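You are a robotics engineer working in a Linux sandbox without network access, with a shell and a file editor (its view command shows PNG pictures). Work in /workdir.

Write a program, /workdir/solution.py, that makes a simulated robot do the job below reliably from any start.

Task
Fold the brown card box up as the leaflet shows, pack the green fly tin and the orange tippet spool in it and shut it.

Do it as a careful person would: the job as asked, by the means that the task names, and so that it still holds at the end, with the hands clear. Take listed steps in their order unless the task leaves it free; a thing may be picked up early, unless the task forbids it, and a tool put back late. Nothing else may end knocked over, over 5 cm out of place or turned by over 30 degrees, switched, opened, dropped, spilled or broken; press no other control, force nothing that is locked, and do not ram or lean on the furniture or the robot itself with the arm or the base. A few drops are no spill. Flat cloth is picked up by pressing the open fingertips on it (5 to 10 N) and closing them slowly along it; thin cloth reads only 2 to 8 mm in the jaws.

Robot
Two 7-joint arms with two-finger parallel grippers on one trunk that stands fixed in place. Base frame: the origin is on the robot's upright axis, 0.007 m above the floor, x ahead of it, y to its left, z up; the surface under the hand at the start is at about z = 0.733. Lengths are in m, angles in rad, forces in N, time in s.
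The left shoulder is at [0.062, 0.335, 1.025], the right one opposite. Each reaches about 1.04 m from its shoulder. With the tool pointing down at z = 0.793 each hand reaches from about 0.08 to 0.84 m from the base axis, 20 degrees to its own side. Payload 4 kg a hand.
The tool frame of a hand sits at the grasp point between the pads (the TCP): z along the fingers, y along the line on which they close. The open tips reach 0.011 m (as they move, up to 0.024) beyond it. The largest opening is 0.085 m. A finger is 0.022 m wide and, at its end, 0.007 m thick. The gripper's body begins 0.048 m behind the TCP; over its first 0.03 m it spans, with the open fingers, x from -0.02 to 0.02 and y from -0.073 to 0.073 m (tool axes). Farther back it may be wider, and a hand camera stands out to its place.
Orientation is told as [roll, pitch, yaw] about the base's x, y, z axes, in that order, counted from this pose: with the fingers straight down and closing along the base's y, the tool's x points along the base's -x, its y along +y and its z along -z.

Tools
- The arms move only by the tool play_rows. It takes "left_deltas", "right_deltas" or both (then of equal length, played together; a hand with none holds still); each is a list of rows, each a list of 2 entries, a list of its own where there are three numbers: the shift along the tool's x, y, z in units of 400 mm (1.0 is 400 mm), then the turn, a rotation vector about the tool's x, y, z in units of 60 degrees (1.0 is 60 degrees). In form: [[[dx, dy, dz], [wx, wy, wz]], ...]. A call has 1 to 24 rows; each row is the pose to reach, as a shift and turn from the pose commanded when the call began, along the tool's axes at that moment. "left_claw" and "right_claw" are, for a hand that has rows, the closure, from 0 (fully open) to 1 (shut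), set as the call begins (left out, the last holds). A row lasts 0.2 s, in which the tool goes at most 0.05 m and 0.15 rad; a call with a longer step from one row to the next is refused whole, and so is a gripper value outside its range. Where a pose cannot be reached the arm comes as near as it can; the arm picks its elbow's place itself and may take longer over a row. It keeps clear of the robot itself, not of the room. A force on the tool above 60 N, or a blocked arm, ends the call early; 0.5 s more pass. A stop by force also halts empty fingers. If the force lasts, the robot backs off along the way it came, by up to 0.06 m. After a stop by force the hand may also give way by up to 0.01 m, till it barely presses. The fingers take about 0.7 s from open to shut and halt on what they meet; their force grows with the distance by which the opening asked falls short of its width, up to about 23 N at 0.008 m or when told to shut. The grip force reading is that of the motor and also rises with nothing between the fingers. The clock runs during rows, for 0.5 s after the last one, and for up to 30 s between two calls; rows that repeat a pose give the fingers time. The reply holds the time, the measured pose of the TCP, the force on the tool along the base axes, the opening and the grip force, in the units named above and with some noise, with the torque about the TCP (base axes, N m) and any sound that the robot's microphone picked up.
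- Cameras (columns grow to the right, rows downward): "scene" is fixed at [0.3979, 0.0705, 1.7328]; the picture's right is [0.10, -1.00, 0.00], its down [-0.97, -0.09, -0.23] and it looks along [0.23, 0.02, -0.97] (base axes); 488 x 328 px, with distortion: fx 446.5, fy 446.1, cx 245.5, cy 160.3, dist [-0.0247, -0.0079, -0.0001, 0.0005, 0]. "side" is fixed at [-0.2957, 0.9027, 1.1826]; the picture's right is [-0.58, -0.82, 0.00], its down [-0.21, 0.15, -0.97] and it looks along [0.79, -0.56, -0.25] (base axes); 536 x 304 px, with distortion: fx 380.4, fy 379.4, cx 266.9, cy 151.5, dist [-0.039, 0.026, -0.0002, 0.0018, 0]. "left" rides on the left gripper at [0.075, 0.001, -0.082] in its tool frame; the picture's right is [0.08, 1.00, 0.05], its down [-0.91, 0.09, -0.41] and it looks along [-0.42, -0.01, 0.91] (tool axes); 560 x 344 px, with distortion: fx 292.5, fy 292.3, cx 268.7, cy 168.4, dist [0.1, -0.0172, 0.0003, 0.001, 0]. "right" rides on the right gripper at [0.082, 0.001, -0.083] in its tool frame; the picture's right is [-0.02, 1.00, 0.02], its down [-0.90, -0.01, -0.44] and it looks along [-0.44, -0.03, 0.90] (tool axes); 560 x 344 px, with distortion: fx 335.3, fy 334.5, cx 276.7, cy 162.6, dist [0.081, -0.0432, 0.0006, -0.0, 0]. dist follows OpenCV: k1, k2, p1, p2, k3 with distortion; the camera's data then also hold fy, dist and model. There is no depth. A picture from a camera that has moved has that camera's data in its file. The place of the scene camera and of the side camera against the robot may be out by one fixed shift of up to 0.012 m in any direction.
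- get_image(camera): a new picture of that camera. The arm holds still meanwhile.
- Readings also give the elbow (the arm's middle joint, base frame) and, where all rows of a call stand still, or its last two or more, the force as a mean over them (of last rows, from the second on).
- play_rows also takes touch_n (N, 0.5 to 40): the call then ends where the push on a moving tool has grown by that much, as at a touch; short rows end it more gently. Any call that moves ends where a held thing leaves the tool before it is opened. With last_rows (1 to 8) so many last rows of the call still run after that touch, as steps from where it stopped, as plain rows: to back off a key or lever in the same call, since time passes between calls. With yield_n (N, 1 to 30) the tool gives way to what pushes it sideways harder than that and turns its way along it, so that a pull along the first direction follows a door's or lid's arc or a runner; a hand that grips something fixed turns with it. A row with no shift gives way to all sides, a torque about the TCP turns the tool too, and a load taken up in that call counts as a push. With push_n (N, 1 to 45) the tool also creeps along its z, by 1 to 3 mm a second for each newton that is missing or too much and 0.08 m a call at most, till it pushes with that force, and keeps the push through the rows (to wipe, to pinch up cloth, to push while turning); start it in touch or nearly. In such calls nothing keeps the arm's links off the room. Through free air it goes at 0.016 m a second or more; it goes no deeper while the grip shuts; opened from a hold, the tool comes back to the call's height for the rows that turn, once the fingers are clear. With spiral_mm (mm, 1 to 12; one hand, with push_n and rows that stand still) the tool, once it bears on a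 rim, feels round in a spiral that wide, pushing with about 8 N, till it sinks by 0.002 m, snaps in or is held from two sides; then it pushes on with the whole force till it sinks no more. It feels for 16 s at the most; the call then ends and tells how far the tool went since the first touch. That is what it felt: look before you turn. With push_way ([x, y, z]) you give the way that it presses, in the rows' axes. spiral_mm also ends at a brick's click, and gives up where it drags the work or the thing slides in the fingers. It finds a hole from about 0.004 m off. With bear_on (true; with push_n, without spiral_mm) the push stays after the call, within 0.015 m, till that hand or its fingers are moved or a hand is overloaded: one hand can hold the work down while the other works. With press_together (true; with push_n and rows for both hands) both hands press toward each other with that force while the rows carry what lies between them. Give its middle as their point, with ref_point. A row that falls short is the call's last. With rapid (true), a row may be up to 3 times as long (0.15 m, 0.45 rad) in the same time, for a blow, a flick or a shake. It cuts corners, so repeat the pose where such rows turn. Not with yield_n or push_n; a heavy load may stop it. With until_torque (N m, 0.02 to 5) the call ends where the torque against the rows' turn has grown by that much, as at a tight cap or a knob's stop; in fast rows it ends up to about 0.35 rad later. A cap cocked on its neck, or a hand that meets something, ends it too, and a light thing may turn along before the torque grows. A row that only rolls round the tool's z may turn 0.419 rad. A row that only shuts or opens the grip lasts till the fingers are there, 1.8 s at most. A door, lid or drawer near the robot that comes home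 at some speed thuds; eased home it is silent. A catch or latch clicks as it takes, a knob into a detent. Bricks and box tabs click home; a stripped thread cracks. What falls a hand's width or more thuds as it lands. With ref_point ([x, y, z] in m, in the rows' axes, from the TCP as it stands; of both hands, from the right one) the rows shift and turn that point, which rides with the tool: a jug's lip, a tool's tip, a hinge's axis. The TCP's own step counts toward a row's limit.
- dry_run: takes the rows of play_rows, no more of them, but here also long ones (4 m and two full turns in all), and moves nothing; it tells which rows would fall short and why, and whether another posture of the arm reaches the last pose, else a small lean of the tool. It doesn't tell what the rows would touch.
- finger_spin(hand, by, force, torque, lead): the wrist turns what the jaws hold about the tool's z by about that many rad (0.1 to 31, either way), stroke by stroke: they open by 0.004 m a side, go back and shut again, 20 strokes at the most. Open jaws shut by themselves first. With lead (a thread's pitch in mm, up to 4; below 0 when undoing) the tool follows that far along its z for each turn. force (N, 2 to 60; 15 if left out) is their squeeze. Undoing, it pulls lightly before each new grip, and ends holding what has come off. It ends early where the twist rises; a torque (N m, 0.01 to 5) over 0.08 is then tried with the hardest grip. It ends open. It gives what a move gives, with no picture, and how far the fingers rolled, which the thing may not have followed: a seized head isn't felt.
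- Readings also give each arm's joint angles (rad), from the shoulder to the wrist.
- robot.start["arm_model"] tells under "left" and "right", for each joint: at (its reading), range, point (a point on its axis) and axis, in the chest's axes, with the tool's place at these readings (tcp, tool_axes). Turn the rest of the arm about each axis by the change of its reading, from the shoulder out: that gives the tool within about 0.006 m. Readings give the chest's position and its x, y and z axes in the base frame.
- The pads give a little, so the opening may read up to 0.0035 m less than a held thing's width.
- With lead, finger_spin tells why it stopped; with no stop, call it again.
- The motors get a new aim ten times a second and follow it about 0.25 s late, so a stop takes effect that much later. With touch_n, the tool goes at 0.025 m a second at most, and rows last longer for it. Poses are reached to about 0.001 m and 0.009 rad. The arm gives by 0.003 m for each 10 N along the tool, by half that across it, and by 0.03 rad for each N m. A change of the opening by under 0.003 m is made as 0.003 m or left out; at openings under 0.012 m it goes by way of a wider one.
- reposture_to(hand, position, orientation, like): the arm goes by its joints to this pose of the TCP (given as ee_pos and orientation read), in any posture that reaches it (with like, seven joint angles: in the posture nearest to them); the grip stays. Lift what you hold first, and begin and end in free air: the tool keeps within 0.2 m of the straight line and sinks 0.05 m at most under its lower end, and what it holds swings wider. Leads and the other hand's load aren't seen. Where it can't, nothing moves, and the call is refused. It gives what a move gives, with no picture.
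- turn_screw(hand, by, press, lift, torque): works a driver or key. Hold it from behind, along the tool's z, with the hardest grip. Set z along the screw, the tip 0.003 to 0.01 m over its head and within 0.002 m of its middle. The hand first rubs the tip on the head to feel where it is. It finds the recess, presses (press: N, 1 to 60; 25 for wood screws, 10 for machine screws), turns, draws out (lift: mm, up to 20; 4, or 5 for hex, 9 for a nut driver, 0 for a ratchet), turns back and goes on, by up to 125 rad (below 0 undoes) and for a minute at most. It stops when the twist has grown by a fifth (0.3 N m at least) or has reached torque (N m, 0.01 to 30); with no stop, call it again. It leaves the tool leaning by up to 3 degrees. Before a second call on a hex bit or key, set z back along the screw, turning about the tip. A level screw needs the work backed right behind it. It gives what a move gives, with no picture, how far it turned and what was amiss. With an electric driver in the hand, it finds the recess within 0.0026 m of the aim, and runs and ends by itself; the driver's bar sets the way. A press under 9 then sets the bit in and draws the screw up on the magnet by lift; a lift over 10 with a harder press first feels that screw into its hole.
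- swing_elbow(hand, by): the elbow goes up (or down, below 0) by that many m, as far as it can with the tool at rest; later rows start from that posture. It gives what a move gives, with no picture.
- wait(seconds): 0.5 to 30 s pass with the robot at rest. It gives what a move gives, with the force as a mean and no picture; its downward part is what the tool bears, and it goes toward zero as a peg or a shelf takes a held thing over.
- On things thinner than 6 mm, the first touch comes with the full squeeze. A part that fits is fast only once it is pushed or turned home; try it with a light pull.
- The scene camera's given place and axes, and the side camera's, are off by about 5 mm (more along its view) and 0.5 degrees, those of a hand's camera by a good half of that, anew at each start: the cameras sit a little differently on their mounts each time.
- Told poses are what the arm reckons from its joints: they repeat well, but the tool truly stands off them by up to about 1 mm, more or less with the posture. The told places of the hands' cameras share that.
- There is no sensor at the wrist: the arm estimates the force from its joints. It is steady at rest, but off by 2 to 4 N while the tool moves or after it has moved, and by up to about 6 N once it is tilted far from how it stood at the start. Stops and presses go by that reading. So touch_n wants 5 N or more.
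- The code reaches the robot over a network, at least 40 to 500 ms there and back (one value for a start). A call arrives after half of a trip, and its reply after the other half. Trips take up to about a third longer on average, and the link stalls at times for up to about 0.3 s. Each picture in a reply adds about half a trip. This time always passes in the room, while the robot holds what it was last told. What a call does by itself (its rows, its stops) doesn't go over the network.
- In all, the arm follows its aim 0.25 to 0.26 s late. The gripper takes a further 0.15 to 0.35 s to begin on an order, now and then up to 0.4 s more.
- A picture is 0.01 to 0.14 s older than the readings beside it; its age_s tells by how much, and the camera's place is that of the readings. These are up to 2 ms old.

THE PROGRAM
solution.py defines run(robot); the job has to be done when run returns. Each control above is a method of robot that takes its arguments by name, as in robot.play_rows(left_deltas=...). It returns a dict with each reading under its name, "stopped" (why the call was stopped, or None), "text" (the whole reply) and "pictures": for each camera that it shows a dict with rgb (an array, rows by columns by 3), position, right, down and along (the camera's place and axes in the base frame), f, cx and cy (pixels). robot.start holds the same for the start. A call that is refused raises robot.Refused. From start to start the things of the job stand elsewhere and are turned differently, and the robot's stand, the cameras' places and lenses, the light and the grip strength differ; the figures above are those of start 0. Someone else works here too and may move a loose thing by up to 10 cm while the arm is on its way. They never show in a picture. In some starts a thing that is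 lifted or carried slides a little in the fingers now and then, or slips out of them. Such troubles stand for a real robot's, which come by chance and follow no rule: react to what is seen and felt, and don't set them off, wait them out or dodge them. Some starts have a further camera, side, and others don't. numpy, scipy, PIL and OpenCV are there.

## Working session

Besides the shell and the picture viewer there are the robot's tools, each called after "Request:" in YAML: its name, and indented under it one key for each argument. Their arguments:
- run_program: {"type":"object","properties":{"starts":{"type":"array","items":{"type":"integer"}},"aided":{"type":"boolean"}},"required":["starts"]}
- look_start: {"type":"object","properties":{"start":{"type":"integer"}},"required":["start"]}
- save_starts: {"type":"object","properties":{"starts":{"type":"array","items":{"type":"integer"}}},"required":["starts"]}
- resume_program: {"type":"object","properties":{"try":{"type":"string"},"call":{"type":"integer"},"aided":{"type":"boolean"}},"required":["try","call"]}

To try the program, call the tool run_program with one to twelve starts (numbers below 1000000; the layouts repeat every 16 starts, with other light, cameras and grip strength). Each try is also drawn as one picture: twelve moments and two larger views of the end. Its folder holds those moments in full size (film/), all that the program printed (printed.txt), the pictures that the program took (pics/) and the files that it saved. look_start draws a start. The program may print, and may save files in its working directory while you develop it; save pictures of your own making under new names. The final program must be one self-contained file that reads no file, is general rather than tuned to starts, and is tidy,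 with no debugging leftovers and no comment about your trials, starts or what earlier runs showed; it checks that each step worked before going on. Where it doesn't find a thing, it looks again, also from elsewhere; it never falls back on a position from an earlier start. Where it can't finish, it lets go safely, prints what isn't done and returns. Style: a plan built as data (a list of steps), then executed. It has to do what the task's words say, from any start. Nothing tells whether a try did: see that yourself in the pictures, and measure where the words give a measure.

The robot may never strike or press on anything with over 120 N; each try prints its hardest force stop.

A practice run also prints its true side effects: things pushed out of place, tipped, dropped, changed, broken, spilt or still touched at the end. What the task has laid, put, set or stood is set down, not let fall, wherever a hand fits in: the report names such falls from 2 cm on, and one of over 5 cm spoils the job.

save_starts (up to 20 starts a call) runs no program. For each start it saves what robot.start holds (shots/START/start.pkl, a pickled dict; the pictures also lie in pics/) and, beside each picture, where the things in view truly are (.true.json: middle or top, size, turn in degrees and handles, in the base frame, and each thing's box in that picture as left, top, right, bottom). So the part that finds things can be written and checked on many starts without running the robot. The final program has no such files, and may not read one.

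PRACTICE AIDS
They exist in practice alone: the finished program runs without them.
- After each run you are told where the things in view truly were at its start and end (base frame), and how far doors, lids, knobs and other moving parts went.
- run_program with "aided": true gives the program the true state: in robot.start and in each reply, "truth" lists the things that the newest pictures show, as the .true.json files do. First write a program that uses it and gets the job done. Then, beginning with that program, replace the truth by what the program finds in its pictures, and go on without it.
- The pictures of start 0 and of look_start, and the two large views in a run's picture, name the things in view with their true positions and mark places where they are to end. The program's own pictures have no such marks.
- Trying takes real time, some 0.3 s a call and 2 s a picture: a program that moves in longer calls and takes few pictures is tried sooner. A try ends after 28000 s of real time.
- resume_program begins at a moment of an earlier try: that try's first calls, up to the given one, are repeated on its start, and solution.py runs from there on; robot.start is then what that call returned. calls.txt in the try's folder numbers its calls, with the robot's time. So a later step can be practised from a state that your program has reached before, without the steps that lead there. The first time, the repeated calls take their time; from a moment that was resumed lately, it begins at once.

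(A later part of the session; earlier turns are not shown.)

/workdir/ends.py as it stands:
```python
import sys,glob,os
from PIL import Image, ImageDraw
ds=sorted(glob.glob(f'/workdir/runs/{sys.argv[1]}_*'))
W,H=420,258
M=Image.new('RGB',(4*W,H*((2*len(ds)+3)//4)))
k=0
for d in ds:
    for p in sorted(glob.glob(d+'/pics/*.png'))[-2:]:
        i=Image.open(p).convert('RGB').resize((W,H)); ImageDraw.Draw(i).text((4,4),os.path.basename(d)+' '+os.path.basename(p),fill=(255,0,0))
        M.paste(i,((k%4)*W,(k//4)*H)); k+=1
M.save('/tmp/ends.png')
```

```bash
cd /workdir && cmp solution.py final_087.py && echo same && wc -l solution.py && python3 ends.py 087 && ls -la /tmp/ends.png
```

```text
same
1592 solution.py
-rw-r--r-- 1 agent agent 3449653 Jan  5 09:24 /tmp/ends.png
```

View /tmp/ends.png

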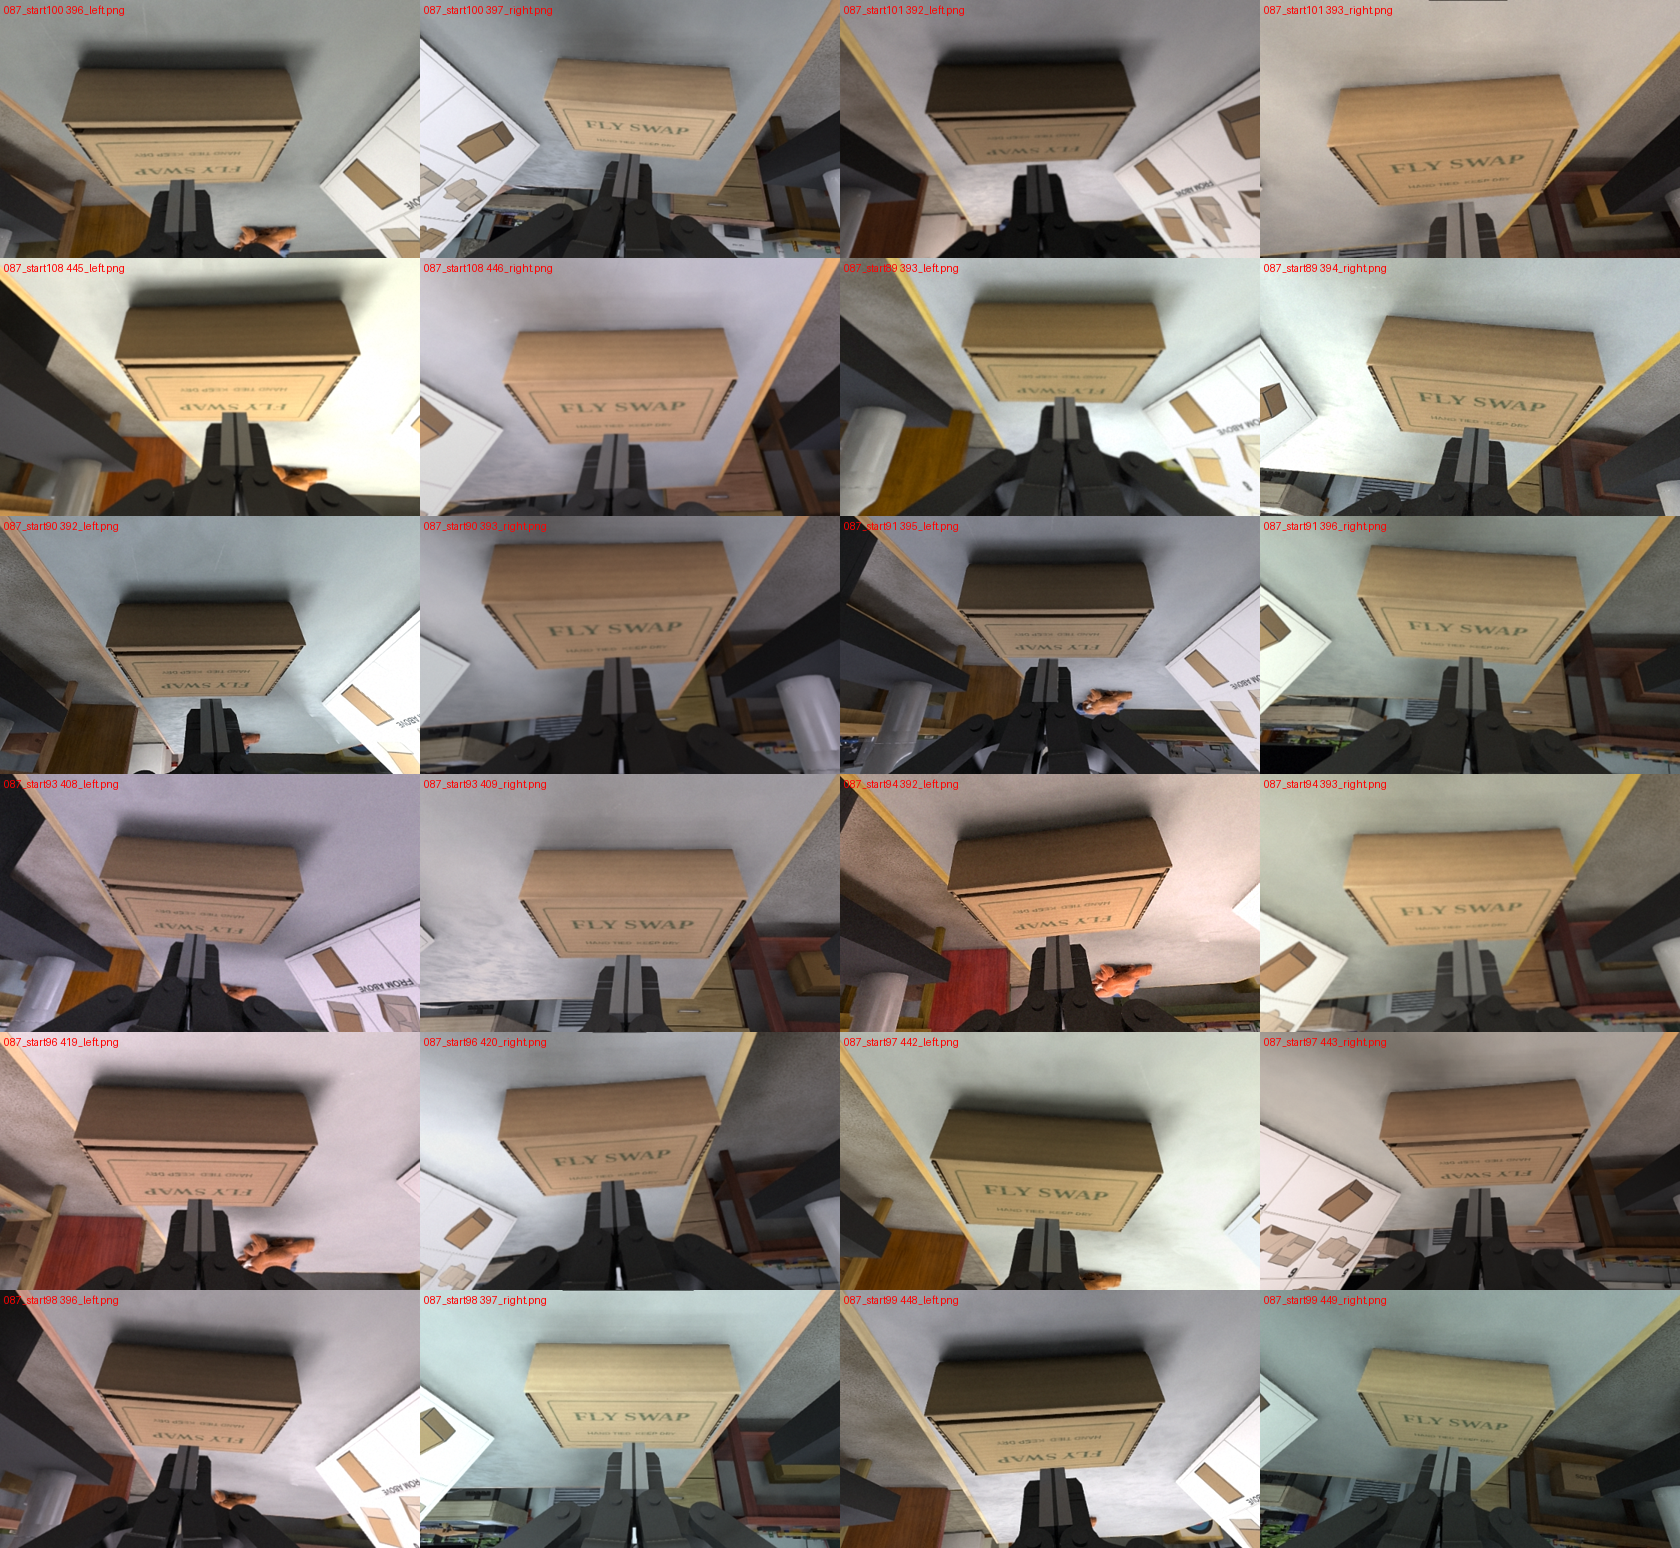

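```bash
cd /workdir && grep -nE "open\(|imwrite|pickle|truth|np\.save|np\.load|\.save\(" solution.py; grep -n "print(" solution.py; grep -niE "start [0-9]|trial|earlier run|debug|TODO" solution.py; sed -n 1,60p solution.py; tail -90 solution.py
```

```text
605:def footprint(view, blob, kind, level):
635:        found = [footprint(view, blob, kind, level) for mask in colour(view.tones) for blob in blobs(mask, kind.round)]
1573:            print(f"{step.goal}: {trouble}")
1590:            print("Not done: " + ", ".join(rest.goal for rest in PLAN[index:]))
1592:    print("The box is folded, packed and shut.")
"""Folds the card mailer box, packs the fly tin and the tippet spool in it and shuts it.

Poses of the base frame are in metres. Places on the box are in millimetres of the box's own frame,
angles in degrees. The hand at the box's front end is called FRONT, the one at its lid end BACK.
"""
import re
from collections import namedtuple
from contextlib import suppress
from itertools import product

import cv2
import numpy as np
from scipy.spatial import KDTree
from scipy.spatial.transform import Rotation

# ---------------------------------------------------------------- geometry

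UP = np.array([0.0, 0.0, 1.0])
FINGERS_DOWN = np.diag([-1.0, 1.0, -1.0])
HANDS = {"left": 1, "right": -1}
FRONT, BACK = -1, 1


def vec(*values):
    return np.array(values, float)


def unit(v):
    return v / np.linalg.norm(v, axis=-1, keepdims=True)


def cos(degrees):
    return np.cos(np.radians(degrees))


def sin(degrees):
    return np.sin(np.radians(degrees))


def tan(degrees):
    return np.tan(np.radians(degrees))


def bearing(vector):
    return np.degrees(np.arctan2(vector[1], vector[0]))


def rotation(vector):
    return cv2.Rodrigues(np.asarray(vector, float))[0]


def rotation_vector(matrix):
    return Rotation.from_matrix(matrix).as_rotvec()


def axes_from(z, x):
    """Right-handed axes with the given z and with x as near as can be to the given one."""
    z = unit(z)
    x = unit(x - z * (x @ z))
    return np.column_stack([x, np.cross(z, x), z])
            self.move({FRONT: [midway(FRONT, *front, 15, 30)], BACK: [spanning(*back)]})
        self.angles["flap"] = 88.0
        self.go(FRONT, midway(FRONT, -66, 68, 15), midway(FRONT, -66, 95, 15, 100), midway(FRONT, -35, 95, 25, 100))
        self.go(FRONT, midway(FRONT, -32, 68, 25, 25))
        self.arms.wait(8)
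        self.go(BACK, spanning(75, 50, 24), spanning(190, 130, 25)._replace(speed=150))

    # Ending a step

    def put_back(self):
        """Sets what a hand still holds down where it was taken."""
        end, name, middle, attitude = self.held
        self.held = self.seen[name] = None
        self.arms.wait(1)
        if self.width(end) > 10:
            with suppress(Hitch):
                self.go(end, *self.over(end, middle + 25 * UP, attitude, self.travel_height()))
            with suppress(Hitch):
                self.go(end, self.shifted(end, -self.tip(end)[2] * UP, 25), touch_n=8)

    def break_off(self):
        """Frees the hands after a hitch: parted fingers open and draw back while shut ones keep the card down."""
        if self.held:
            self.put_back()
        for end in (FRONT, BACK):
            attitude, opening = self.aimed(end)[1], min(self.width(end) + 22, 85)
            away = Leg(self.tip(end) - 70 * attitude[:, 2], attitude, 60)
            for _ in range(3):
                if self.width(end) > 1.2 and self.tip(end)[2] < min(away.tip[2] - 5, 130):
                    with suppress(Hitch):
                        self.grip(end, opening)
                        self.go(end, away)

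    def let_go(self):
        self.move({end: self.letting_go(end) for end in (FRONT, BACK)})


# ---------------------------------------------------------------- the plan

Step = namedtuple("Step", "goal action check")
EARS = [name for end in ("front", "back") for name in PANELS if name.endswith(end + " ear")]
PLAN = [
    Step("blank found", (Job.survey,), (Job.blank_found,)),
    Step("blank laid ready", (Job.lay_ready,), (Job.lies_ready,)),
    *[Step(side + " side up", (Job.fold_side, side + " side"),
           (Job.folded, "tray",
            {side + " side": (84.5, 100), side + " front ear": (-50, 50), side + " back ear": (-50, 50)}))
      for side in ("near", "far")],
    *[Step(name + " in", (Job.fold_ear, name), (Job.folded, "tray", {name: (66, 110)})) for name in EARS],
    Step("front wall up", (Job.raise_front,),
         (Job.folded, "tray", {"front wall": (22, 68), "inner wall": (-25, 55), "wall top": (-35, 45)})),
    Step("inner wall locked", (Job.lock_inner_wall,), (Job.locked,)),
    *[Step(name + " up", (Job.fold_wing, name), (Job.folded, "lid", {name: (88, 106)}))
      for name in ("far wing", "near wing")],
    Step("flap up", (Job.fold_flap,), (Job.folded, "lid", {"flap": (35, 80)})),
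    Step("back wall up", (Job.raise_back,), (Job.folded, "open", {"back wall": (25, 65), "lid": (-20, 20)})),
    Step("tin packed", (Job.pack, "tin", -26), (Job.lies_inside, "tin", -60, 10)),
    Step("tin moved up", (Job.nudge_tin,), (Job.lies_inside, "tin", -60, -40)),
    Step("spool packed", (Job.pack, "spool", 27), (Job.lies_inside, "spool", -55, 55)),
    Step("lid shut", (Job.shut,), (Job.is_shut,)),
]
ATTEMPTS = (0, 1, 2, 1, 2)


def carry_out(job, step):
    """Tries a step until its check says that it worked; a higher attempt is made with more force."""
    def succeeds(method, *arguments):
        try:
            return method(job, *arguments) in (None, True)
        except (Hitch, job.robot.Refused, ValueError, cv2.error) as trouble:
            print(f"{step.goal}: {trouble}")
            return False

    for job.attempt in ATTEMPTS:
        succeeds(Job.keep_in_place)
        if not succeeds(*step.action):
            succeeds(Job.break_off)
        succeeds(Job.let_go)
        if succeeds(*step.check):
            return True
    return False


def run(robot):
    job = Job(robot)
    for index, step in enumerate(PLAN):
        if not carry_out(job, step):
            print("Not done: " + ", ".join(rest.goal for rest in PLAN[index:]))
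            return
    print("The box is folded, packed and shut.")
```

Request:
run_program:
  starts: [102,103,104,105,106,107,109,110,112,127,415231,688818]

```text
start 102: the program ran to its end; ended at 646 s after 349 calls; force stops 0; side effects: none; picture: runs/088_start102/film.png
truly, at the start (base frame, m): brown card box middle [0.586, 0.143, 0.74], turned -167.0 degrees; green fly tin middle [0.667, 0.491, 0.747], turned -61.0 degrees; brown card box inside top [0.586, 0.141, 0.741], turned -167.0 degrees; orange tippet spool middle [0.727, -0.221, 0.746], turned -76.0 degrees; brown card box right lid wing middle [0.523, -0.058, 0.74], turned to 0.0 degrees (shut 90.0, open 0.0); brown card box lid flap middle [0.645, -0.111, 0.74], turned to -0.0 degrees (shut 90.0, open 0.0); brown card box lid middle [0.626, -0.031, 0.74], turned to -0.0 degrees (shut 90.0, open 0.0); brown card box right back ear middle [0.49, 0.028, 0.74], turned to 0.0 degrees (shut 90.0, open 0.0); brown card box inner wall middle [0.551, 0.292, 0.74], turned to -0.0 degrees (shut 90.0, open 0.0); brown card box wall top middle [0.558, 0.262, 0.74], turned to -0.0 degrees (shut 90.0, open 0.0); brown card box back wall middle [0.607, 0.053, 0.74], turned to -0.0 degrees (shut 90.0, open 0.0); brown card box front wall middle [0.565, 0.232, 0.74], turned to -0.0 degrees (shut 90.0, open 0.0); brown card box left lid wing middle [0.731, -0.01, 0.74], turned to 0.0 degrees (shut 90.0, open 0.0); brown card box left front ear middle [0.681, 0.257, 0.74], turned to -0.0 degrees (shut 90.0, open 0.0); brown card box right side middle [0.47, 0.116, 0.74], turned to -0.0 degrees (shut 90.0, open 0.0); brown card box right front ear middle [0.45, 0.203, 0.74], turned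 to -0.0 degrees (shut 90.0, open 0.0)
truly, at the end (base frame, m): brown card box middle [0.553, 0.051, 0.74], turned -179.0 degrees; green fly tin middle [0.598, 0.05, 0.75], turned -87.0 degrees; brown card box inside top [0.553, 0.05, 0.741], turned -179.0 degrees; orange tippet spool middle [0.526, 0.049, 0.749], turned -77.0 degrees; brown card box wall top middle [0.552, 0.112, 0.795], turned to 90.2 degrees (shut 90.0, open 0.0); brown card box lid flap middle [0.552, 0.104, 0.775], turned to 88.6 degrees (shut 90.0, open 0.0); brown card box front wall middle [0.551, 0.116, 0.768], turned to 89.5 degrees (shut 90.0, open 0.0); brown card box back wall middle [0.555, -0.014, 0.768], turned to 87.6 degrees (shut 90.0, open 0.0); brown card box inner wall middle [0.552, 0.109, 0.768], turned to 89.1 degrees (shut 90.0, open 0.0); brown card box left front ear middle [0.614, 0.114, 0.768], turned to 89.6 degrees (shut 90.0, open 0.0); brown card box right front ear middle [0.489, 0.111, 0.768], turned to 89.6 degrees (shut 90.0, open 0.0); brown card box lid middle [0.553, 0.044, 0.796], turned to 91.1 degrees (shut 90.0, open 0.0); brown card box left back ear middle [0.617, -0.008, 0.768], turned to 89.5 degrees (shut 90.0, open 0.0); brown card box right back ear middle [0.493, -0.011, 0.768], turned to 89.5 degrees (shut 90.0, open 0.0); brown card box left lid wing middle [0.638, 0.05, 0.776], turned to 95.4 degrees (shut 90.0, open 0.0); brown card box right lid wing middle [0.467, 0.045, 0.776], turned to 92.9 degrees (shut 90.0, open 0.0)
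truly, parts that move: brown card box right lid wing turns from 90 (shut) to 0 (open) degrees: 0 at the start, 0 to 161.7 on the way, 92.9 at the end; brown card box lid flap turns from 90 (shut) to 0 (open) degrees: -0 at the start, -0 to 113.4 on the way, 88.6 at the end; brown card box lid turns from 90 (shut) to 0 (open) degrees: -0 at the start, -0.1 to 91.1 on the way, 91.1 at the end; brown card box right back ear turns from 90 (shut) to 0 (open) degrees: 0 at the start, -28 to 150.8 on the way, 89.5 at the end; brown card box inner wall turns from 90 (shut) to 0 (open) degrees: -0 at the start, -0 to 108.9 on the way, 89.1 at the end; brown card box wall top turns from 90 (shut) to 0 (open) degrees: -0 at the start, -0.1 to 97.3 on the way, 90.2 at the end; brown card box back wall turns from 90 (shut) to 0 (open) degrees: -0 at the start, -0 to 90.5 on the way, 87.6 at the end; brown card box front wall turns from 90 (shut) to 0 (open) degrees: -0 at the start, -0 to 90.5 on the way, 89.5 at the end
The box is folded, packed and shut.

start 103: the program ran to its end; ended at 600 s after 348 calls; force stops 0; side effects: none; picture: runs/088_start103/film.png
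truly, at the start (base frame, m): brown card box middle [0.586, 0.046, 0.742], turned 174.0 degrees; green fly tin middle [0.646, 0.337, 0.748], turned -15.0 degrees; brown card box inside top [0.586, 0.044, 0.743], turned 174.0 degrees; orange tippet spool middle [0.69, -0.264, 0.748], turned -111.0 degrees; brown card box lid middle [0.566, -0.131, 0.742], turned to -0.0 degrees (shut 90.0, open 0.0); brown card box right lid wing middle [0.46, -0.122, 0.742], turned to 0.0 degrees (shut 90.0, open 0.0); brown card box lid flap middle [0.557, -0.213, 0.742], turned to -0.0 degrees (shut 90.0, open 0.0); brown card box right front ear middle [0.478, 0.148, 0.742], turned to -0.0 degrees (shut 90.0, open 0.0); brown card box inner wall middle [0.603, 0.198, 0.742], turned to -0.0 degrees (shut 90.0, open 0.0); brown card box wall top middle [0.6, 0.168, 0.742], turned to -0.0 degrees (shut 90.0, open 0.0); brown card box back wall middle [0.576, -0.046, 0.742], turned to -0.0 degrees (shut 90.0, open 0.0); brown card box front wall middle [0.597, 0.137, 0.742], turned to -0.0 degrees (shut 90.0, open 0.0); brown card box right back ear middle [0.458, -0.031, 0.742], turned to 0.0 degrees (shut 90.0, open 0.0); brown card box left lid wing middle [0.673, -0.146, 0.742], turned to 0.0 degrees (shut 90.0, open 0.0); brown card box right side middle [0.468, 0.059, 0.742], turned to -0.0 degrees (shut 90.0, open 0.0); brown card box left back ear middle [0.694, -0.057, 0.742], turned to 0.0 degrees (shut 90.0, open 0.0)
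truly, at the end (base frame, m): brown card box middle [0.553, 0.041, 0.742], turned 179.0 degrees; green fly tin middle [0.598, 0.038, 0.751], turned 90.0 degrees; brown card box inside top [0.553, 0.039, 0.743], turned 179.0 degrees; orange tippet spool middle [0.525, 0.04, 0.751], turned -112.0 degrees; brown card box wall top middle [0.554, 0.102, 0.796], turned to 94.0 degrees (shut 90.0, open 0.0); brown card box front wall middle [0.554, 0.105, 0.769], turned to 89.5 degrees (shut 90.0, open 0.0); brown card box lid flap middle [0.554, 0.094, 0.774], turned to 87.8 degrees (shut 90.0, open 0.0); brown card box back wall middle [0.551, -0.024, 0.769], turned to 87.7 degrees (shut 90.0, open 0.0); brown card box inner wall middle [0.554, 0.098, 0.769], turned to 85.3 degrees (shut 90.0, open 0.0); brown card box right front ear middle [0.492, 0.103, 0.769], turned to 89.6 degrees (shut 90.0, open 0.0); brown card box left front ear middle [0.616, 0.101, 0.769], turned to 89.6 degrees (shut 90.0, open 0.0); brown card box left back ear middle [0.614, -0.021, 0.769], turned to 89.5 degrees (shut 90.0, open 0.0); brown card box right back ear middle [0.489, -0.019, 0.769], turned to 89.5 degrees (shut 90.0, open 0.0); brown card box lid middle [0.552, 0.034, 0.797], turned to 91.9 degrees (shut 90.0, open 0.0); brown card box left lid wing middle [0.637, 0.035, 0.777], turned to 95.9 degrees (shut 90.0, open 0.0); brown card box right lid wing middle [0.466, 0.039, 0.777], turned to 91.1 degrees (shut 90.0, open 0.0)
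truly, parts that move: brown card box lid turns from 90 (shut) to 0 (open) degrees: -0 at the start, -0.1 to 91.9 on the way, 91.9 at the end; brown card box right lid wing turns from 90 (shut) to 0 (open) degrees: 0 at the start, 0 to 161.3 on the way, 91.1 at the end; brown card box lid flap turns from 90 (shut) to 0 (open) degrees: -0 at the start, -0 to 115 on the way, 87.8 at the end; brown card box right front ear turns from 90 (shut) to 0 (open) degrees: -0 at the start, -27.9 to 151.3 on the way, 89.6 at the end; brown card box inner wall turns from 90 (shut) to 0 (open) degrees: -0 at the start, -0 to 109.3 on the way, 85.3 at the end; brown card box wall top turns from 90 (shut) to 0 (open) degrees: -0 at the start, -1.9 to 97 on the way, 94 at the end; brown card box back wall turns from 90 (shut) to 0 (open) degrees: -0 at the start, -0 to 90.5 on the way, 87.7 at the end; brown card box front wall turns from 90 (shut) to 0 (open) degrees: -0 at the start, -0 to 90.5 on the way, 89.5 at the end
The box is folded, packed and shut.

start 104: the program ran to its end; ended at 593 s after 356 calls; force stops 0; side effects: none; picture: runs/088_start104/film.png
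truly, at the start (base frame, m): brown card box middle [0.553, -0.052, 0.738], turned 157.0 degrees; green fly tin middle [0.703, 0.244, 0.745], turned 77.0 degrees; brown card box inside top [0.552, -0.053, 0.74], turned 157.0 degrees; orange tippet spool middle [0.583, -0.398, 0.745], turned -118.0 degrees; brown card box lid middle [0.482, -0.215, 0.738], turned to -0.0 degrees (shut 90.0, open 0.0); brown card box lid flap middle [0.449, -0.29, 0.738], turned to -0.0 degrees (shut 90.0, open 0.0); brown card box back wall middle [0.516, -0.136, 0.738], turned to -0.0 degrees (shut 90.0, open 0.0); brown card box left lid wing middle [0.579, -0.26, 0.738], turned to 0.0 degrees (shut 90.0, open 0.0); brown card box right lid wing middle [0.382, -0.175, 0.738], turned to 0.0 degrees (shut 90.0, open 0.0); brown card box left back ear middle [0.626, -0.182, 0.738], turned to 0.0 degrees (shut 90.0, open 0.0); brown card box right front ear middle [0.479, 0.078, 0.738], turned to -0.0 degrees (shut 90.0, open 0.0); brown card box right back ear middle [0.407, -0.087, 0.738], turned to 0.0 degrees (shut 90.0, open 0.0); brown card box right side middle [0.443, -0.004, 0.738], turned to -0.0 degrees (shut 90.0, open 0.0); brown card box left side middle [0.662, -0.099, 0.738], turned to -0.0 degrees (shut 90.0, open 0.0); brown card box front wall middle [0.589, 0.033, 0.738], turned to -0.0 degrees (shut 90.0, open 0.0); brown card box wall top middle [0.601, 0.061, 0.738], turned to -0.0 degrees (shut 90.0, open 0.0)
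truly, at the end (base frame, m): brown card box middle [0.516, -0.049, 0.738], turned -178.0 degrees; green fly tin middle [0.562, -0.049, 0.748], turned 93.0 degrees; brown card box inside top [0.516, -0.05, 0.74], turned -178.0 degrees; orange tippet spool middle [0.49, -0.053, 0.748], turned -119.0 degrees; brown card box wall top middle [0.513, 0.012, 0.793], turned to 93.9 degrees (shut 90.0, open 0.0); brown card box front wall middle [0.513, 0.016, 0.766], turned to 89.5 degrees (shut 90.0, open 0.0); brown card box lid flap middle [0.514, 0.004, 0.772], turned to 88.0 degrees (shut 90.0, open 0.0); brown card box back wall middle [0.518, -0.114, 0.766], turned to 87.7 degrees (shut 90.0, open 0.0); brown card box inner wall middle [0.514, 0.008, 0.766], turned to 85.3 degrees (shut 90.0, open 0.0); brown card box right front ear middle [0.451, 0.01, 0.766], turned to 89.6 degrees (shut 90.0, open 0.0); brown card box left front ear middle [0.576, 0.014, 0.766], turned to 89.6 degrees (shut 90.0, open 0.0); brown card box left back ear middle [0.58, -0.107, 0.766], turned to 89.5 degrees (shut 90.0, open 0.0); brown card box right back ear middle [0.456, -0.112, 0.766], turned to 89.5 degrees (shut 90.0, open 0.0); brown card box lid middle [0.516, -0.056, 0.794], turned to 91.7 degrees (shut 90.0, open 0.0); brown card box left lid wing middle [0.601, -0.05, 0.774], turned to 93.5 degrees (shut 90.0, open 0.0); brown card box right lid wing middle [0.43, -0.056, 0.774], turned to 93.6 degrees (shut 90.0, open 0.0)
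truly, parts that move: brown card box lid turns from 90 (shut) to 0 (open) degrees: -0 at the start, -0.1 to 91.7 on the way, 91.7 at the end; brown card box lid flap turns from 90 (shut) to 0 (open) degrees: -0 at the start, -0 to 111.3 on the way, 88 at the end; brown card box back wall turns from 90 (shut) to 0 (open) degrees: -0 at the start, -0 to 90.5 on the way, 87.7 at the end; brown card box left lid wing turns from 90 (shut) to 0 (open) degrees: 0 at the start, 0 to 162 on the way, 93.5 at the end; brown card box right lid wing turns from 90 (shut) to 0 (open) degrees: 0 at the start, 0 to 161.2 on the way, 93.6 at the end; brown card box left back ear turns from 90 (shut) to 0 (open) degrees: 0 at the start, -27.9 to 159.1 on the way, 89.5 at the end; brown card box right front ear turns from 90 (shut) to 0 (open) degrees: -0 at the start, -35.7 to 150.9 on the way, 89.6 at the end; brown card box right back ear turns from 90 (shut) to 0 (open) degrees: 0 at the start, -35.7 to 150.8 on the way, 89.5 at the end
The box is folded, packed and shut.

start 105: the program ran to its end; ended at 881 s after 399 calls; force stops 0; side effects: none; picture: runs/088_start105/film.png
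truly, at the start (base frame, m): brown card box middle [0.493, -0.05, 0.745], turned -166.0 degrees; green fly tin middle [0.67, 0.271, 0.751], turned 158.0 degrees; brown card box inside top [0.493, -0.052, 0.747], turned -166.0 degrees; orange tippet spool middle [0.591, -0.373, 0.752], turned -91.0 degrees; brown card box lid middle [0.535, -0.224, 0.745], turned to -0.0 degrees (shut 90.0, open 0.0); brown card box inner wall middle [0.457, 0.098, 0.745], turned to 0.0 degrees (shut 90.0, open 0.0); brown card box right lid wing middle [0.432, -0.252, 0.745], turned to 0.0 degrees (shut 90.0, open 0.0); brown card box left front ear middle [0.587, 0.065, 0.745], turned to -0.0 degrees (shut 90.0, open 0.0); brown card box wall top middle [0.464, 0.069, 0.745], turned to -0.0 degrees (shut 90.0, open 0.0); brown card box front wall middle [0.471, 0.039, 0.745], turned to -0.0 degrees (shut 90.0, open 0.0); brown card box lid flap middle [0.555, -0.303, 0.745], turned to -0.0 degrees (shut 90.0, open 0.0); brown card box back wall middle [0.515, -0.14, 0.745], turned to -0.0 degrees (shut 90.0, open 0.0); brown card box right back ear middle [0.399, -0.166, 0.745], turned to 0.0 degrees (shut 90.0, open 0.0); brown card box left lid wing middle [0.64, -0.201, 0.745], turned to 0.0 degrees (shut 90.0, open 0.0); brown card box left side middle [0.609, -0.022, 0.745], turned to -0.0 degrees (shut 90.0, open 0.0); brown card box left back ear middle [0.63, -0.11, 0.745], turned to 0.0 degrees (shut 90.0, open 0.0)
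truly, at the end (base frame, m): brown card box middle [0.492, 0.082, 0.745], turned -179.0 degrees; green fly tin middle [0.536, 0.079, 0.754], turned -88.0 degrees; brown card box inside top [0.492, 0.08, 0.747], turned -179.0 degrees; orange tippet spool middle [0.465, 0.078, 0.755], turned -92.0 degrees; brown card box wall top middle [0.49, 0.143, 0.8], turned to 93.9 degrees (shut 90.0, open 0.0); brown card box front wall middle [0.49, 0.146, 0.773], turned to 89.5 degrees (shut 90.0, open 0.0); brown card box lid flap middle [0.49, 0.135, 0.779], turned to 88.1 degrees (shut 90.0, open 0.0); brown card box back wall middle [0.493, 0.017, 0.773], turned to 87.6 degrees (shut 90.0, open 0.0); brown card box inner wall middle [0.49, 0.139, 0.773], turned to 85.3 degrees (shut 90.0, open 0.0); brown card box right front ear middle [0.429, 0.141, 0.772], turned to 89.6 degrees (shut 90.0, open 0.0); brown card box left front ear middle [0.552, 0.144, 0.772], turned to 89.6 degrees (shut 90.0, open 0.0); brown card box left back ear middle [0.555, 0.023, 0.772], turned to 89.5 degrees (shut 90.0, open 0.0); brown card box lid middle [0.492, 0.075, 0.801], turned to 91.5 degrees (shut 90.0, open 0.0); brown card box right back ear middle [0.432, 0.019, 0.772], turned to 89.5 degrees (shut 90.0, open 0.0); brown card box left lid wing middle [0.578, 0.08, 0.781], turned to 92.8 degrees (shut 90.0, open 0.0); brown card box right lid wing middle [0.406, 0.076, 0.781], turned to 92.9 degrees (shut 90.0, open 0.0)
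truly, parts that move: brown card box lid turns from 90 (shut) to 0 (open) degrees: -0 at the start, -0.3 to 91.5 on the way, 91.5 at the end; brown card box inner wall turns from 90 (shut) to 0 (open) degrees: 0 at the start, -1.1 to 109 on the way, 85.3 at the end; brown card box right lid wing turns from 90 (shut) to 0 (open) degrees: 0 at the start, 0 to 160.4 on the way, 92.9 at the end; brown card box left front ear turns from 90 (shut) to 0 (open) degrees: -0 at the start, -27.9 to 151.5 on the way, 89.6 at the end; brown card box wall top turns from 90 (shut) to 0 (open) degrees: -0 at the start, -0.1 to 97.4 on the way, 93.9 at the end; brown card box front wall turns from 90 (shut) to 0 (open) degrees: -0 at the start, -0 to 90.5 on the way, 89.5 at the end; brown card box lid flap turns from 90 (shut) to 0 (open) degrees: -0 at the start, -0 to 114.4 on the way, 88.1 at the end; brown card box back wall turns from 90 (shut) to 0 (open) degrees: -0 at the start, -0 to 90.5 on the way, 87.6 at the end
tin packed: stopped in row 9 (left hand): the held thing left the tool; the commanded pose is now the measured one
The box is folded, packed and shut.

start 106: the program ran to its end; ended at 746 s after 373 calls; force stops 0; side effects: none; picture: runs/088_start106/film.png
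truly, at the start (base frame, m): brown card box middle [0.519, 0.074, 0.735], turned 176.0 degrees; green fly tin middle [0.593, 0.405, 0.741], turned -45.0 degrees; brown card box inside top [0.519, 0.072, 0.736], turned 176.0 degrees; orange tippet spool middle [0.659, -0.314, 0.741], turned -74.0 degrees; brown card box lid middle [0.506, -0.104, 0.735], turned to -0.0 degrees (shut 90.0, open 0.0); brown card box lid flap middle [0.5, -0.185, 0.735], turned to -0.0 degrees (shut 90.0, open 0.0); brown card box left lid wing middle [0.613, -0.114, 0.735], turned to 0.0 degrees (shut 90.0, open 0.0); brown card box back wall middle [0.512, -0.017, 0.735], turned to -0.0 degrees (shut 90.0, open 0.0); brown card box right lid wing middle [0.399, -0.099, 0.735], turned to 0.0 degrees (shut 90.0, open 0.0); brown card box inner wall middle [0.53, 0.227, 0.735], turned to -0.0 degrees (shut 90.0, open 0.0); brown card box left back ear middle [0.631, -0.024, 0.735], turned to 0.0 degrees (shut 90.0, open 0.0); brown card box wall top middle [0.528, 0.197, 0.735], turned to -0.0 degrees (shut 90.0, open 0.0); brown card box right front ear middle [0.407, 0.173, 0.735], turned to -0.0 degrees (shut 90.0, open 0.0); brown card box front wall middle [0.525, 0.166, 0.735], turned to -0.0 degrees (shut 90.0, open 0.0); brown card box right back ear middle [0.394, -0.007, 0.735], turned to 0.0 degrees (shut 90.0, open 0.0); brown card box left side middle [0.638, 0.066, 0.735], turned to -0.0 degrees (shut 90.0, open 0.0)
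truly, at the end (base frame, m): brown card box middle [0.503, 0.019, 0.735], turned -170.0 degrees; green fly tin middle [0.549, 0.024, 0.744], turned -78.0 degrees; brown card box inside top [0.503, 0.018, 0.736], turned -170.0 degrees; orange tippet spool middle [0.477, 0.011, 0.744], turned -74.0 degrees; brown card box wall top middle [0.492, 0.079, 0.79], turned to 93.9 degrees (shut 90.0, open 0.0); brown card box lid flap middle [0.493, 0.071, 0.769], turned to 88.4 degrees (shut 90.0, open 0.0); brown card box front wall middle [0.491, 0.082, 0.762], turned to 89.5 degrees (shut 90.0, open 0.0); brown card box back wall middle [0.515, -0.045, 0.762], turned to 87.6 degrees (shut 90.0, open 0.0); brown card box inner wall middle [0.493, 0.075, 0.762], turned to 85.3 degrees (shut 90.0, open 0.0); brown card box left front ear middle [0.553, 0.09, 0.762], turned to 89.6 degrees (shut 90.0, open 0.0); brown card box right front ear middle [0.431, 0.068, 0.762], turned to 89.6 degrees (shut 90.0, open 0.0); brown card box left back ear middle [0.575, -0.03, 0.762], turned to 89.5 degrees (shut 90.0, open 0.0); brown card box lid middle [0.504, 0.012, 0.791], turned to 91.2 degrees (shut 90.0, open 0.0); brown card box right back ear middle [0.453, -0.052, 0.762], turned to 89.5 degrees (shut 90.0, open 0.0); brown card box left lid wing middle [0.587, 0.031, 0.771], turned to 97.0 degrees (shut 90.0, open 0.0); brown card box right lid wing middle [0.42, 0.0, 0.771], turned to 96.1 degrees (shut 90.0, open 0.0)
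truly, parts that move: brown card box lid turns from 90 (shut) to 0 (open) degrees: -0 at the start, -0.1 to 91.2 on the way, 91.2 at the end; brown card box lid flap turns from 90 (shut) to 0 (open) degrees: -0 at the start, -0 to 117 on the way, 88.4 at the end; brown card box left lid wing turns from 90 (shut) to 0 (open) degrees: 0 at the start, 0 to 163.3 on the way, 97 at the end; brown card box back wall turns from 90 (shut) to 0 (open) degrees: -0 at the start, -0 to 90.5 on the way, 87.6 at the end; brown card box right lid wing turns from 90 (shut) to 0 (open) degrees: 0 at the start, 0 to 163.9 on the way, 96.1 at the end; brown card box inner wall turns from 90 (shut) to 0 (open) degrees: -0 at the start, -0 to 109.1 on the way, 85.3 at the end; brown card box left back ear turns from 90 (shut) to 0 (open) degrees: 0 at the start, -29.2 to 150.2 on the way, 89.5 at the end; brown card box wall top turns from 90 (shut) to 0 (open) degrees: -0 at the start, -0.1 to 97.4 on the way, 93.9 at the end
The box is folded, packed and shut.

start 107: the program ran to its end; ended at 755 s after 426 calls; force stops 0; side effects: none; picture: runs/088_start107/film.png
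truly, at the start (base frame, m): brown card box middle [0.584, 0.055, 0.741], turned 164.0 degrees; green fly tin middle [0.674, 0.374, 0.748], turned 170.0 degrees; brown card box inside top [0.584, 0.054, 0.743], turned 164.0 degrees; orange tippet spool middle [0.676, -0.225, 0.748], turned -125.0 degrees; brown card box lid flap middle [0.513, -0.195, 0.741], turned to -0.0 degrees (shut 90.0, open 0.0); brown card box lid middle [0.535, -0.116, 0.741], turned to -0.0 degrees (shut 90.0, open 0.0); brown card box right lid wing middle [0.432, -0.089, 0.741], turned to 0.0 degrees (shut 90.0, open 0.0); brown card box left lid wing middle [0.638, -0.148, 0.741], turned to 0.0 degrees (shut 90.0, open 0.0); brown card box back wall middle [0.559, -0.033, 0.741], turned to -0.0 degrees (shut 90.0, open 0.0); brown card box right front ear middle [0.495, 0.175, 0.741], turned to -0.0 degrees (shut 90.0, open 0.0); brown card box right back ear middle [0.445, 0.001, 0.741], turned to 0.0 degrees (shut 90.0, open 0.0); brown card box wall top middle [0.618, 0.173, 0.741], turned to -0.0 degrees (shut 90.0, open 0.0); brown card box inner wall middle [0.626, 0.203, 0.741], turned to -0.0 degrees (shut 90.0, open 0.0); brown card box right side middle [0.47, 0.088, 0.741], turned to -0.0 degrees (shut 90.0, open 0.0); brown card box left back ear middle [0.674, -0.064, 0.741], turned to 0.0 degrees (shut 90.0, open 0.0); brown card box front wall middle [0.61, 0.144, 0.741], turned to -0.0 degrees (shut 90.0, open 0.0)
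truly, at the end (base frame, m): brown card box middle [0.55, 0.07, 0.741], turned 179.0 degrees; green fly tin middle [0.597, 0.065, 0.751], turned -91.0 degrees; brown card box inside top [0.55, 0.068, 0.743], turned 179.0 degrees; orange tippet spool middle [0.523, 0.067, 0.751], turned 104.0 degrees; brown card box wall top middle [0.552, 0.131, 0.796], turned to 93.6 degrees (shut 90.0, open 0.0); brown card box back wall middle [0.549, 0.005, 0.769], turned to 87.7 degrees (shut 90.0, open 0.0); brown card box front wall middle [0.552, 0.134, 0.769], turned to 89.5 degrees (shut 90.0, open 0.0); brown card box lid flap middle [0.552, 0.123, 0.775], turned to 88.1 degrees (shut 90.0, open 0.0); brown card box inner wall middle [0.552, 0.127, 0.769], turned to 85.6 degrees (shut 90.0, open 0.0); brown card box left back ear middle [0.611, 0.008, 0.769], turned to 89.5 degrees (shut 90.0, open 0.0); brown card box left front ear middle [0.614, 0.13, 0.769], turned to 89.6 degrees (shut 90.0, open 0.0); brown card box right front ear middle [0.49, 0.132, 0.769], turned to 89.6 degrees (shut 90.0, open 0.0); brown card box lid middle [0.55, 0.063, 0.797], turned to 91.6 degrees (shut 90.0, open 0.0); brown card box right back ear middle [0.487, 0.01, 0.769], turned to 89.5 degrees (shut 90.0, open 0.0); brown card box left lid wing middle [0.636, 0.064, 0.777], turned to 93.2 degrees (shut 90.0, open 0.0); brown card box right lid wing middle [0.466, 0.068, 0.777], turned to 96.5 degrees (shut 90.0, open 0.0)
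truly, parts that move: brown card box lid flap turns from 90 (shut) to 0 (open) degrees: -0 at the start, -0 to 110.8 on the way, 88.1 at the end; brown card box lid turns from 90 (shut) to 0 (open) degrees: -0 at the start, -0.1 to 91.6 on the way, 91.6 at the end; brown card box right lid wing turns from 90 (shut) to 0 (open) degrees: 0 at the start, 0 to 164.3 on the way, 96.5 at the end; brown card box left lid wing turns from 90 (shut) to 0 (open) degrees: 0 at the start, 0 to 164.3 on the way, 93.2 at the end; brown card box back wall turns from 90 (shut) to 0 (open) degrees: -0 at the start, -0 to 90.5 on the way, 87.7 at the end; brown card box right front ear turns from 90 (shut) to 0 (open) degrees: -0 at the start, -35 to 151.3 on the way, 89.6 at the end; brown card box right back ear turns from 90 (shut) to 0 (open) degrees: 0 at the start, -34.9 to 152.1 on the way, 89.5 at the end; brown card box wall top turns from 90 (shut) to 0 (open) degrees: -0 at the start, -0.8 to 97.2 on the way, 93.6 at the end
tin packed: stopped in row 11 (left hand): the held thing left the tool; the commanded pose is now the measured one
spool packed: stopped in row 15 (right hand): the held thing left the tool; the commanded pose is now the measured one
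The box is folded, packed and shut.

start 109: the program ran to its end; ended at 602 s after 349 calls; force stops 0; side effects: none; picture: runs/088_start109/film.png
truly, at the start (base frame, m): brown card box middle [0.564, 0.126, 0.751], turned 158.0 degrees; green fly tin middle [0.681, 0.352, 0.757], turned 47.0 degrees; brown card box inside top [0.564, 0.125, 0.752], turned 158.0 degrees; orange tippet spool middle [0.593, -0.298, 0.757], turned -87.0 degrees; brown card box right front ear middle [0.488, 0.254, 0.751], turned to -0.0 degrees (shut 90.0, open 0.0); brown card box lid flap middle [0.467, -0.115, 0.751], turned to 0.0 degrees (shut 90.0, open 0.0); brown card box right side middle [0.454, 0.171, 0.751], turned to -0.0 degrees (shut 90.0, open 0.0); brown card box front wall middle [0.599, 0.211, 0.751], turned to -0.0 degrees (shut 90.0, open 0.0); brown card box wall top middle [0.61, 0.24, 0.751], turned to -0.0 degrees (shut 90.0, open 0.0); brown card box left lid wing middle [0.596, -0.082, 0.751], turned to 0.0 degrees (shut 90.0, open 0.0); brown card box inner wall middle [0.622, 0.268, 0.751], turned to 0.0 degrees (shut 90.0, open 0.0); brown card box lid middle [0.498, -0.039, 0.751], turned to -0.0 degrees (shut 90.0, open 0.0); brown card box right back ear middle [0.42, 0.087, 0.751], turned to 0.0 degrees (shut 90.0, open 0.0); brown card box back wall middle [0.53, 0.041, 0.751], turned to -0.0 degrees (shut 90.0, open 0.0); brown card box right lid wing middle [0.397, -0.002, 0.751], turned to 0.0 degrees (shut 90.0, open 0.0); brown card box left back ear middle [0.641, -0.002, 0.751], turned to 0.0 degrees (shut 90.0, open 0.0)
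truly, at the end (base frame, m): brown card box middle [0.547, 0.106, 0.751], turned 172.0 degrees; green fly tin middle [0.592, 0.096, 0.76], turned 83.0 degrees; brown card box inside top [0.547, 0.105, 0.752], turned 172.0 degrees; orange tippet spool middle [0.52, 0.105, 0.76], turned -87.0 degrees; brown card box wall top middle [0.556, 0.167, 0.806], turned to 94.0 degrees (shut 90.0, open 0.0); brown card box front wall middle [0.556, 0.17, 0.778], turned to 89.5 degrees (shut 90.0, open 0.0); brown card box lid flap middle [0.555, 0.159, 0.784], turned to 88.1 degrees (shut 90.0, open 0.0); brown card box back wall middle [0.538, 0.042, 0.778], turned to 87.6 degrees (shut 90.0, open 0.0); brown card box inner wall middle [0.555, 0.163, 0.778], turned to 85.3 degrees (shut 90.0, open 0.0); brown card box left front ear middle [0.617, 0.158, 0.778], turned to 89.6 degrees (shut 90.0, open 0.0); brown card box right front ear middle [0.494, 0.175, 0.778], turned to 89.6 degrees (shut 90.0, open 0.0); brown card box right back ear middle [0.478, 0.055, 0.778], turned to 89.5 degrees (shut 90.0, open 0.0); brown card box lid middle [0.546, 0.099, 0.807], turned to 91.5 degrees (shut 90.0, open 0.0); brown card box left back ear middle [0.601, 0.038, 0.778], turned to 89.5 degrees (shut 90.0, open 0.0); brown card box right lid wing middle [0.461, 0.114, 0.787], turned to 91.1 degrees (shut 90.0, open 0.0); brown card box left lid wing middle [0.632, 0.091, 0.786], turned to 92.3 degrees (shut 90.0, open 0.0)
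truly, parts that move: brown card box right front ear turns from 90 (shut) to 0 (open) degrees: -0 at the start, -30.4 to 152 on the way, 89.6 at the end; brown card box lid flap turns from 90 (shut) to 0 (open) degrees: 0 at the start, 0 to 113 on the way, 88.1 at the end; brown card box right side turns from 90 (shut) to 0 (open) degrees: -0 at the start, -0 to 147.5 on the way, 90 at the end; brown card box front wall turns from 90 (shut) to 0 (open) degrees: -0 at the start, -0 to 90.5 on the way, 89.5 at the end; brown card box wall top turns from 90 (shut) to 0 (open) degrees: -0 at the start, -0 to 97.4 on the way, 94 at the end; brown card box left lid wing turns from 90 (shut) to 0 (open) degrees: 0 at the start, 0 to 162.4 on the way, 92.3 at the end; brown card box inner wall turns from 90 (shut) to 0 (open) degrees: 0 at the start, 0 to 108.9 on the way, 85.3 at the end; brown card box lid turns from 90 (shut) to 0 (open) degrees: -0 at the start, -0.1 to 91.5 on the way, 91.5 at the end
The box is folded, packed and shut.

start 110: the program ran to its end; ended at 733 s after 349 calls; force stops 0; side effects: none; picture: runs/088_start110/film.png
truly, at the start (base frame, m): brown card box middle [0.576, 0.211, 0.739], turned -164.0 degrees; green fly tin middle [0.634, 0.478, 0.746], turned 69.0 degrees; brown card box inside top [0.576, 0.21, 0.741], turned -164.0 degrees; orange tippet spool middle [0.693, -0.18, 0.746], turned -50.0 degrees; brown card box right lid wing middle [0.523, 0.007, 0.739], turned to 0.0 degrees (shut 90.0, open 0.0); brown card box lid flap middle [0.648, -0.039, 0.739], turned to -0.0 degrees (shut 90.0, open 0.0); brown card box inner wall middle [0.533, 0.358, 0.739], turned to 0.0 degrees (shut 90.0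, open 0.0); brown card box lid middle [0.625, 0.04, 0.739], turned to -0.0 degrees (shut 90.0, open 0.0); brown card box wall top middle [0.541, 0.329, 0.739], turned to -0.0 degrees (shut 90.0, open 0.0); brown card box front wall middle [0.55, 0.3, 0.739], turned to -0.0 degrees (shut 90.0, open 0.0); brown card box right back ear middle [0.486, 0.092, 0.739], turned to 0.0 degrees (shut 90.0, open 0.0); brown card box right front ear middle [0.436, 0.265, 0.739], turned to -0.0 degrees (shut 90.0, open 0.0); brown card box left front ear middle [0.665, 0.331, 0.739], turned to -0.0 degrees (shut 90.0, open 0.0); brown card box back wall middle [0.601, 0.123, 0.739], turned to -0.0 degrees (shut 90.0, open 0.0); brown card box right side middle [0.461, 0.178, 0.739], turned to -0.0 degrees (shut 90.0, open 0.0); brown card box left lid wing middle [0.729, 0.067, 0.739], turned to 0.0 degrees (shut 90.0, open 0.0)
truly, at the end (base frame, m): brown card box middle [0.527, 0.089, 0.739], turned -178.0 degrees; green fly tin middle [0.574, 0.085, 0.749], turned 94.0 degrees; brown card box inside top [0.527, 0.087, 0.741], turned -178.0 degrees; orange tippet spool middle [0.5, 0.083, 0.749], turned -50.0 degrees; brown card box wall top middle [0.525, 0.15, 0.794], turned to 94.0 degrees (shut 90.0, open 0.0); brown card box lid flap middle [0.525, 0.141, 0.774], turned to 88.4 degrees (shut 90.0, open 0.0); brown card box front wall middle [0.525, 0.153, 0.767], turned to 89.5 degrees (shut 90.0, open 0.0); brown card box back wall middle [0.53, 0.024, 0.767], turned to 87.6 degrees (shut 90.0, open 0.0); brown card box inner wall middle [0.525, 0.146, 0.767], turned to 85.2 degrees (shut 90.0, open 0.0); brown card box left front ear middle [0.587, 0.152, 0.767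], turned to 89.6 degrees (shut 90.0, open 0.0); brown card box right front ear middle [0.463, 0.147, 0.767], turned to 89.6 degrees (shut 90.0, open 0.0); brown card box left back ear middle [0.592, 0.031, 0.767], turned to 89.5 degrees (shut 90.0, open 0.0); brown card box lid middle [0.528, 0.082, 0.796], turned to 91.2 degrees (shut 90.0, open 0.0); brown card box right back ear middle [0.468, 0.025, 0.767], turned to 89.5 degrees (shut 90.0, open 0.0); brown card box left lid wing middle [0.613, 0.089, 0.775], turned to 94.2 degrees (shut 90.0, open 0.0); brown card box right lid wing middle [0.441, 0.081, 0.775], turned to 90.2 degrees (shut 90.0, open 0.0)
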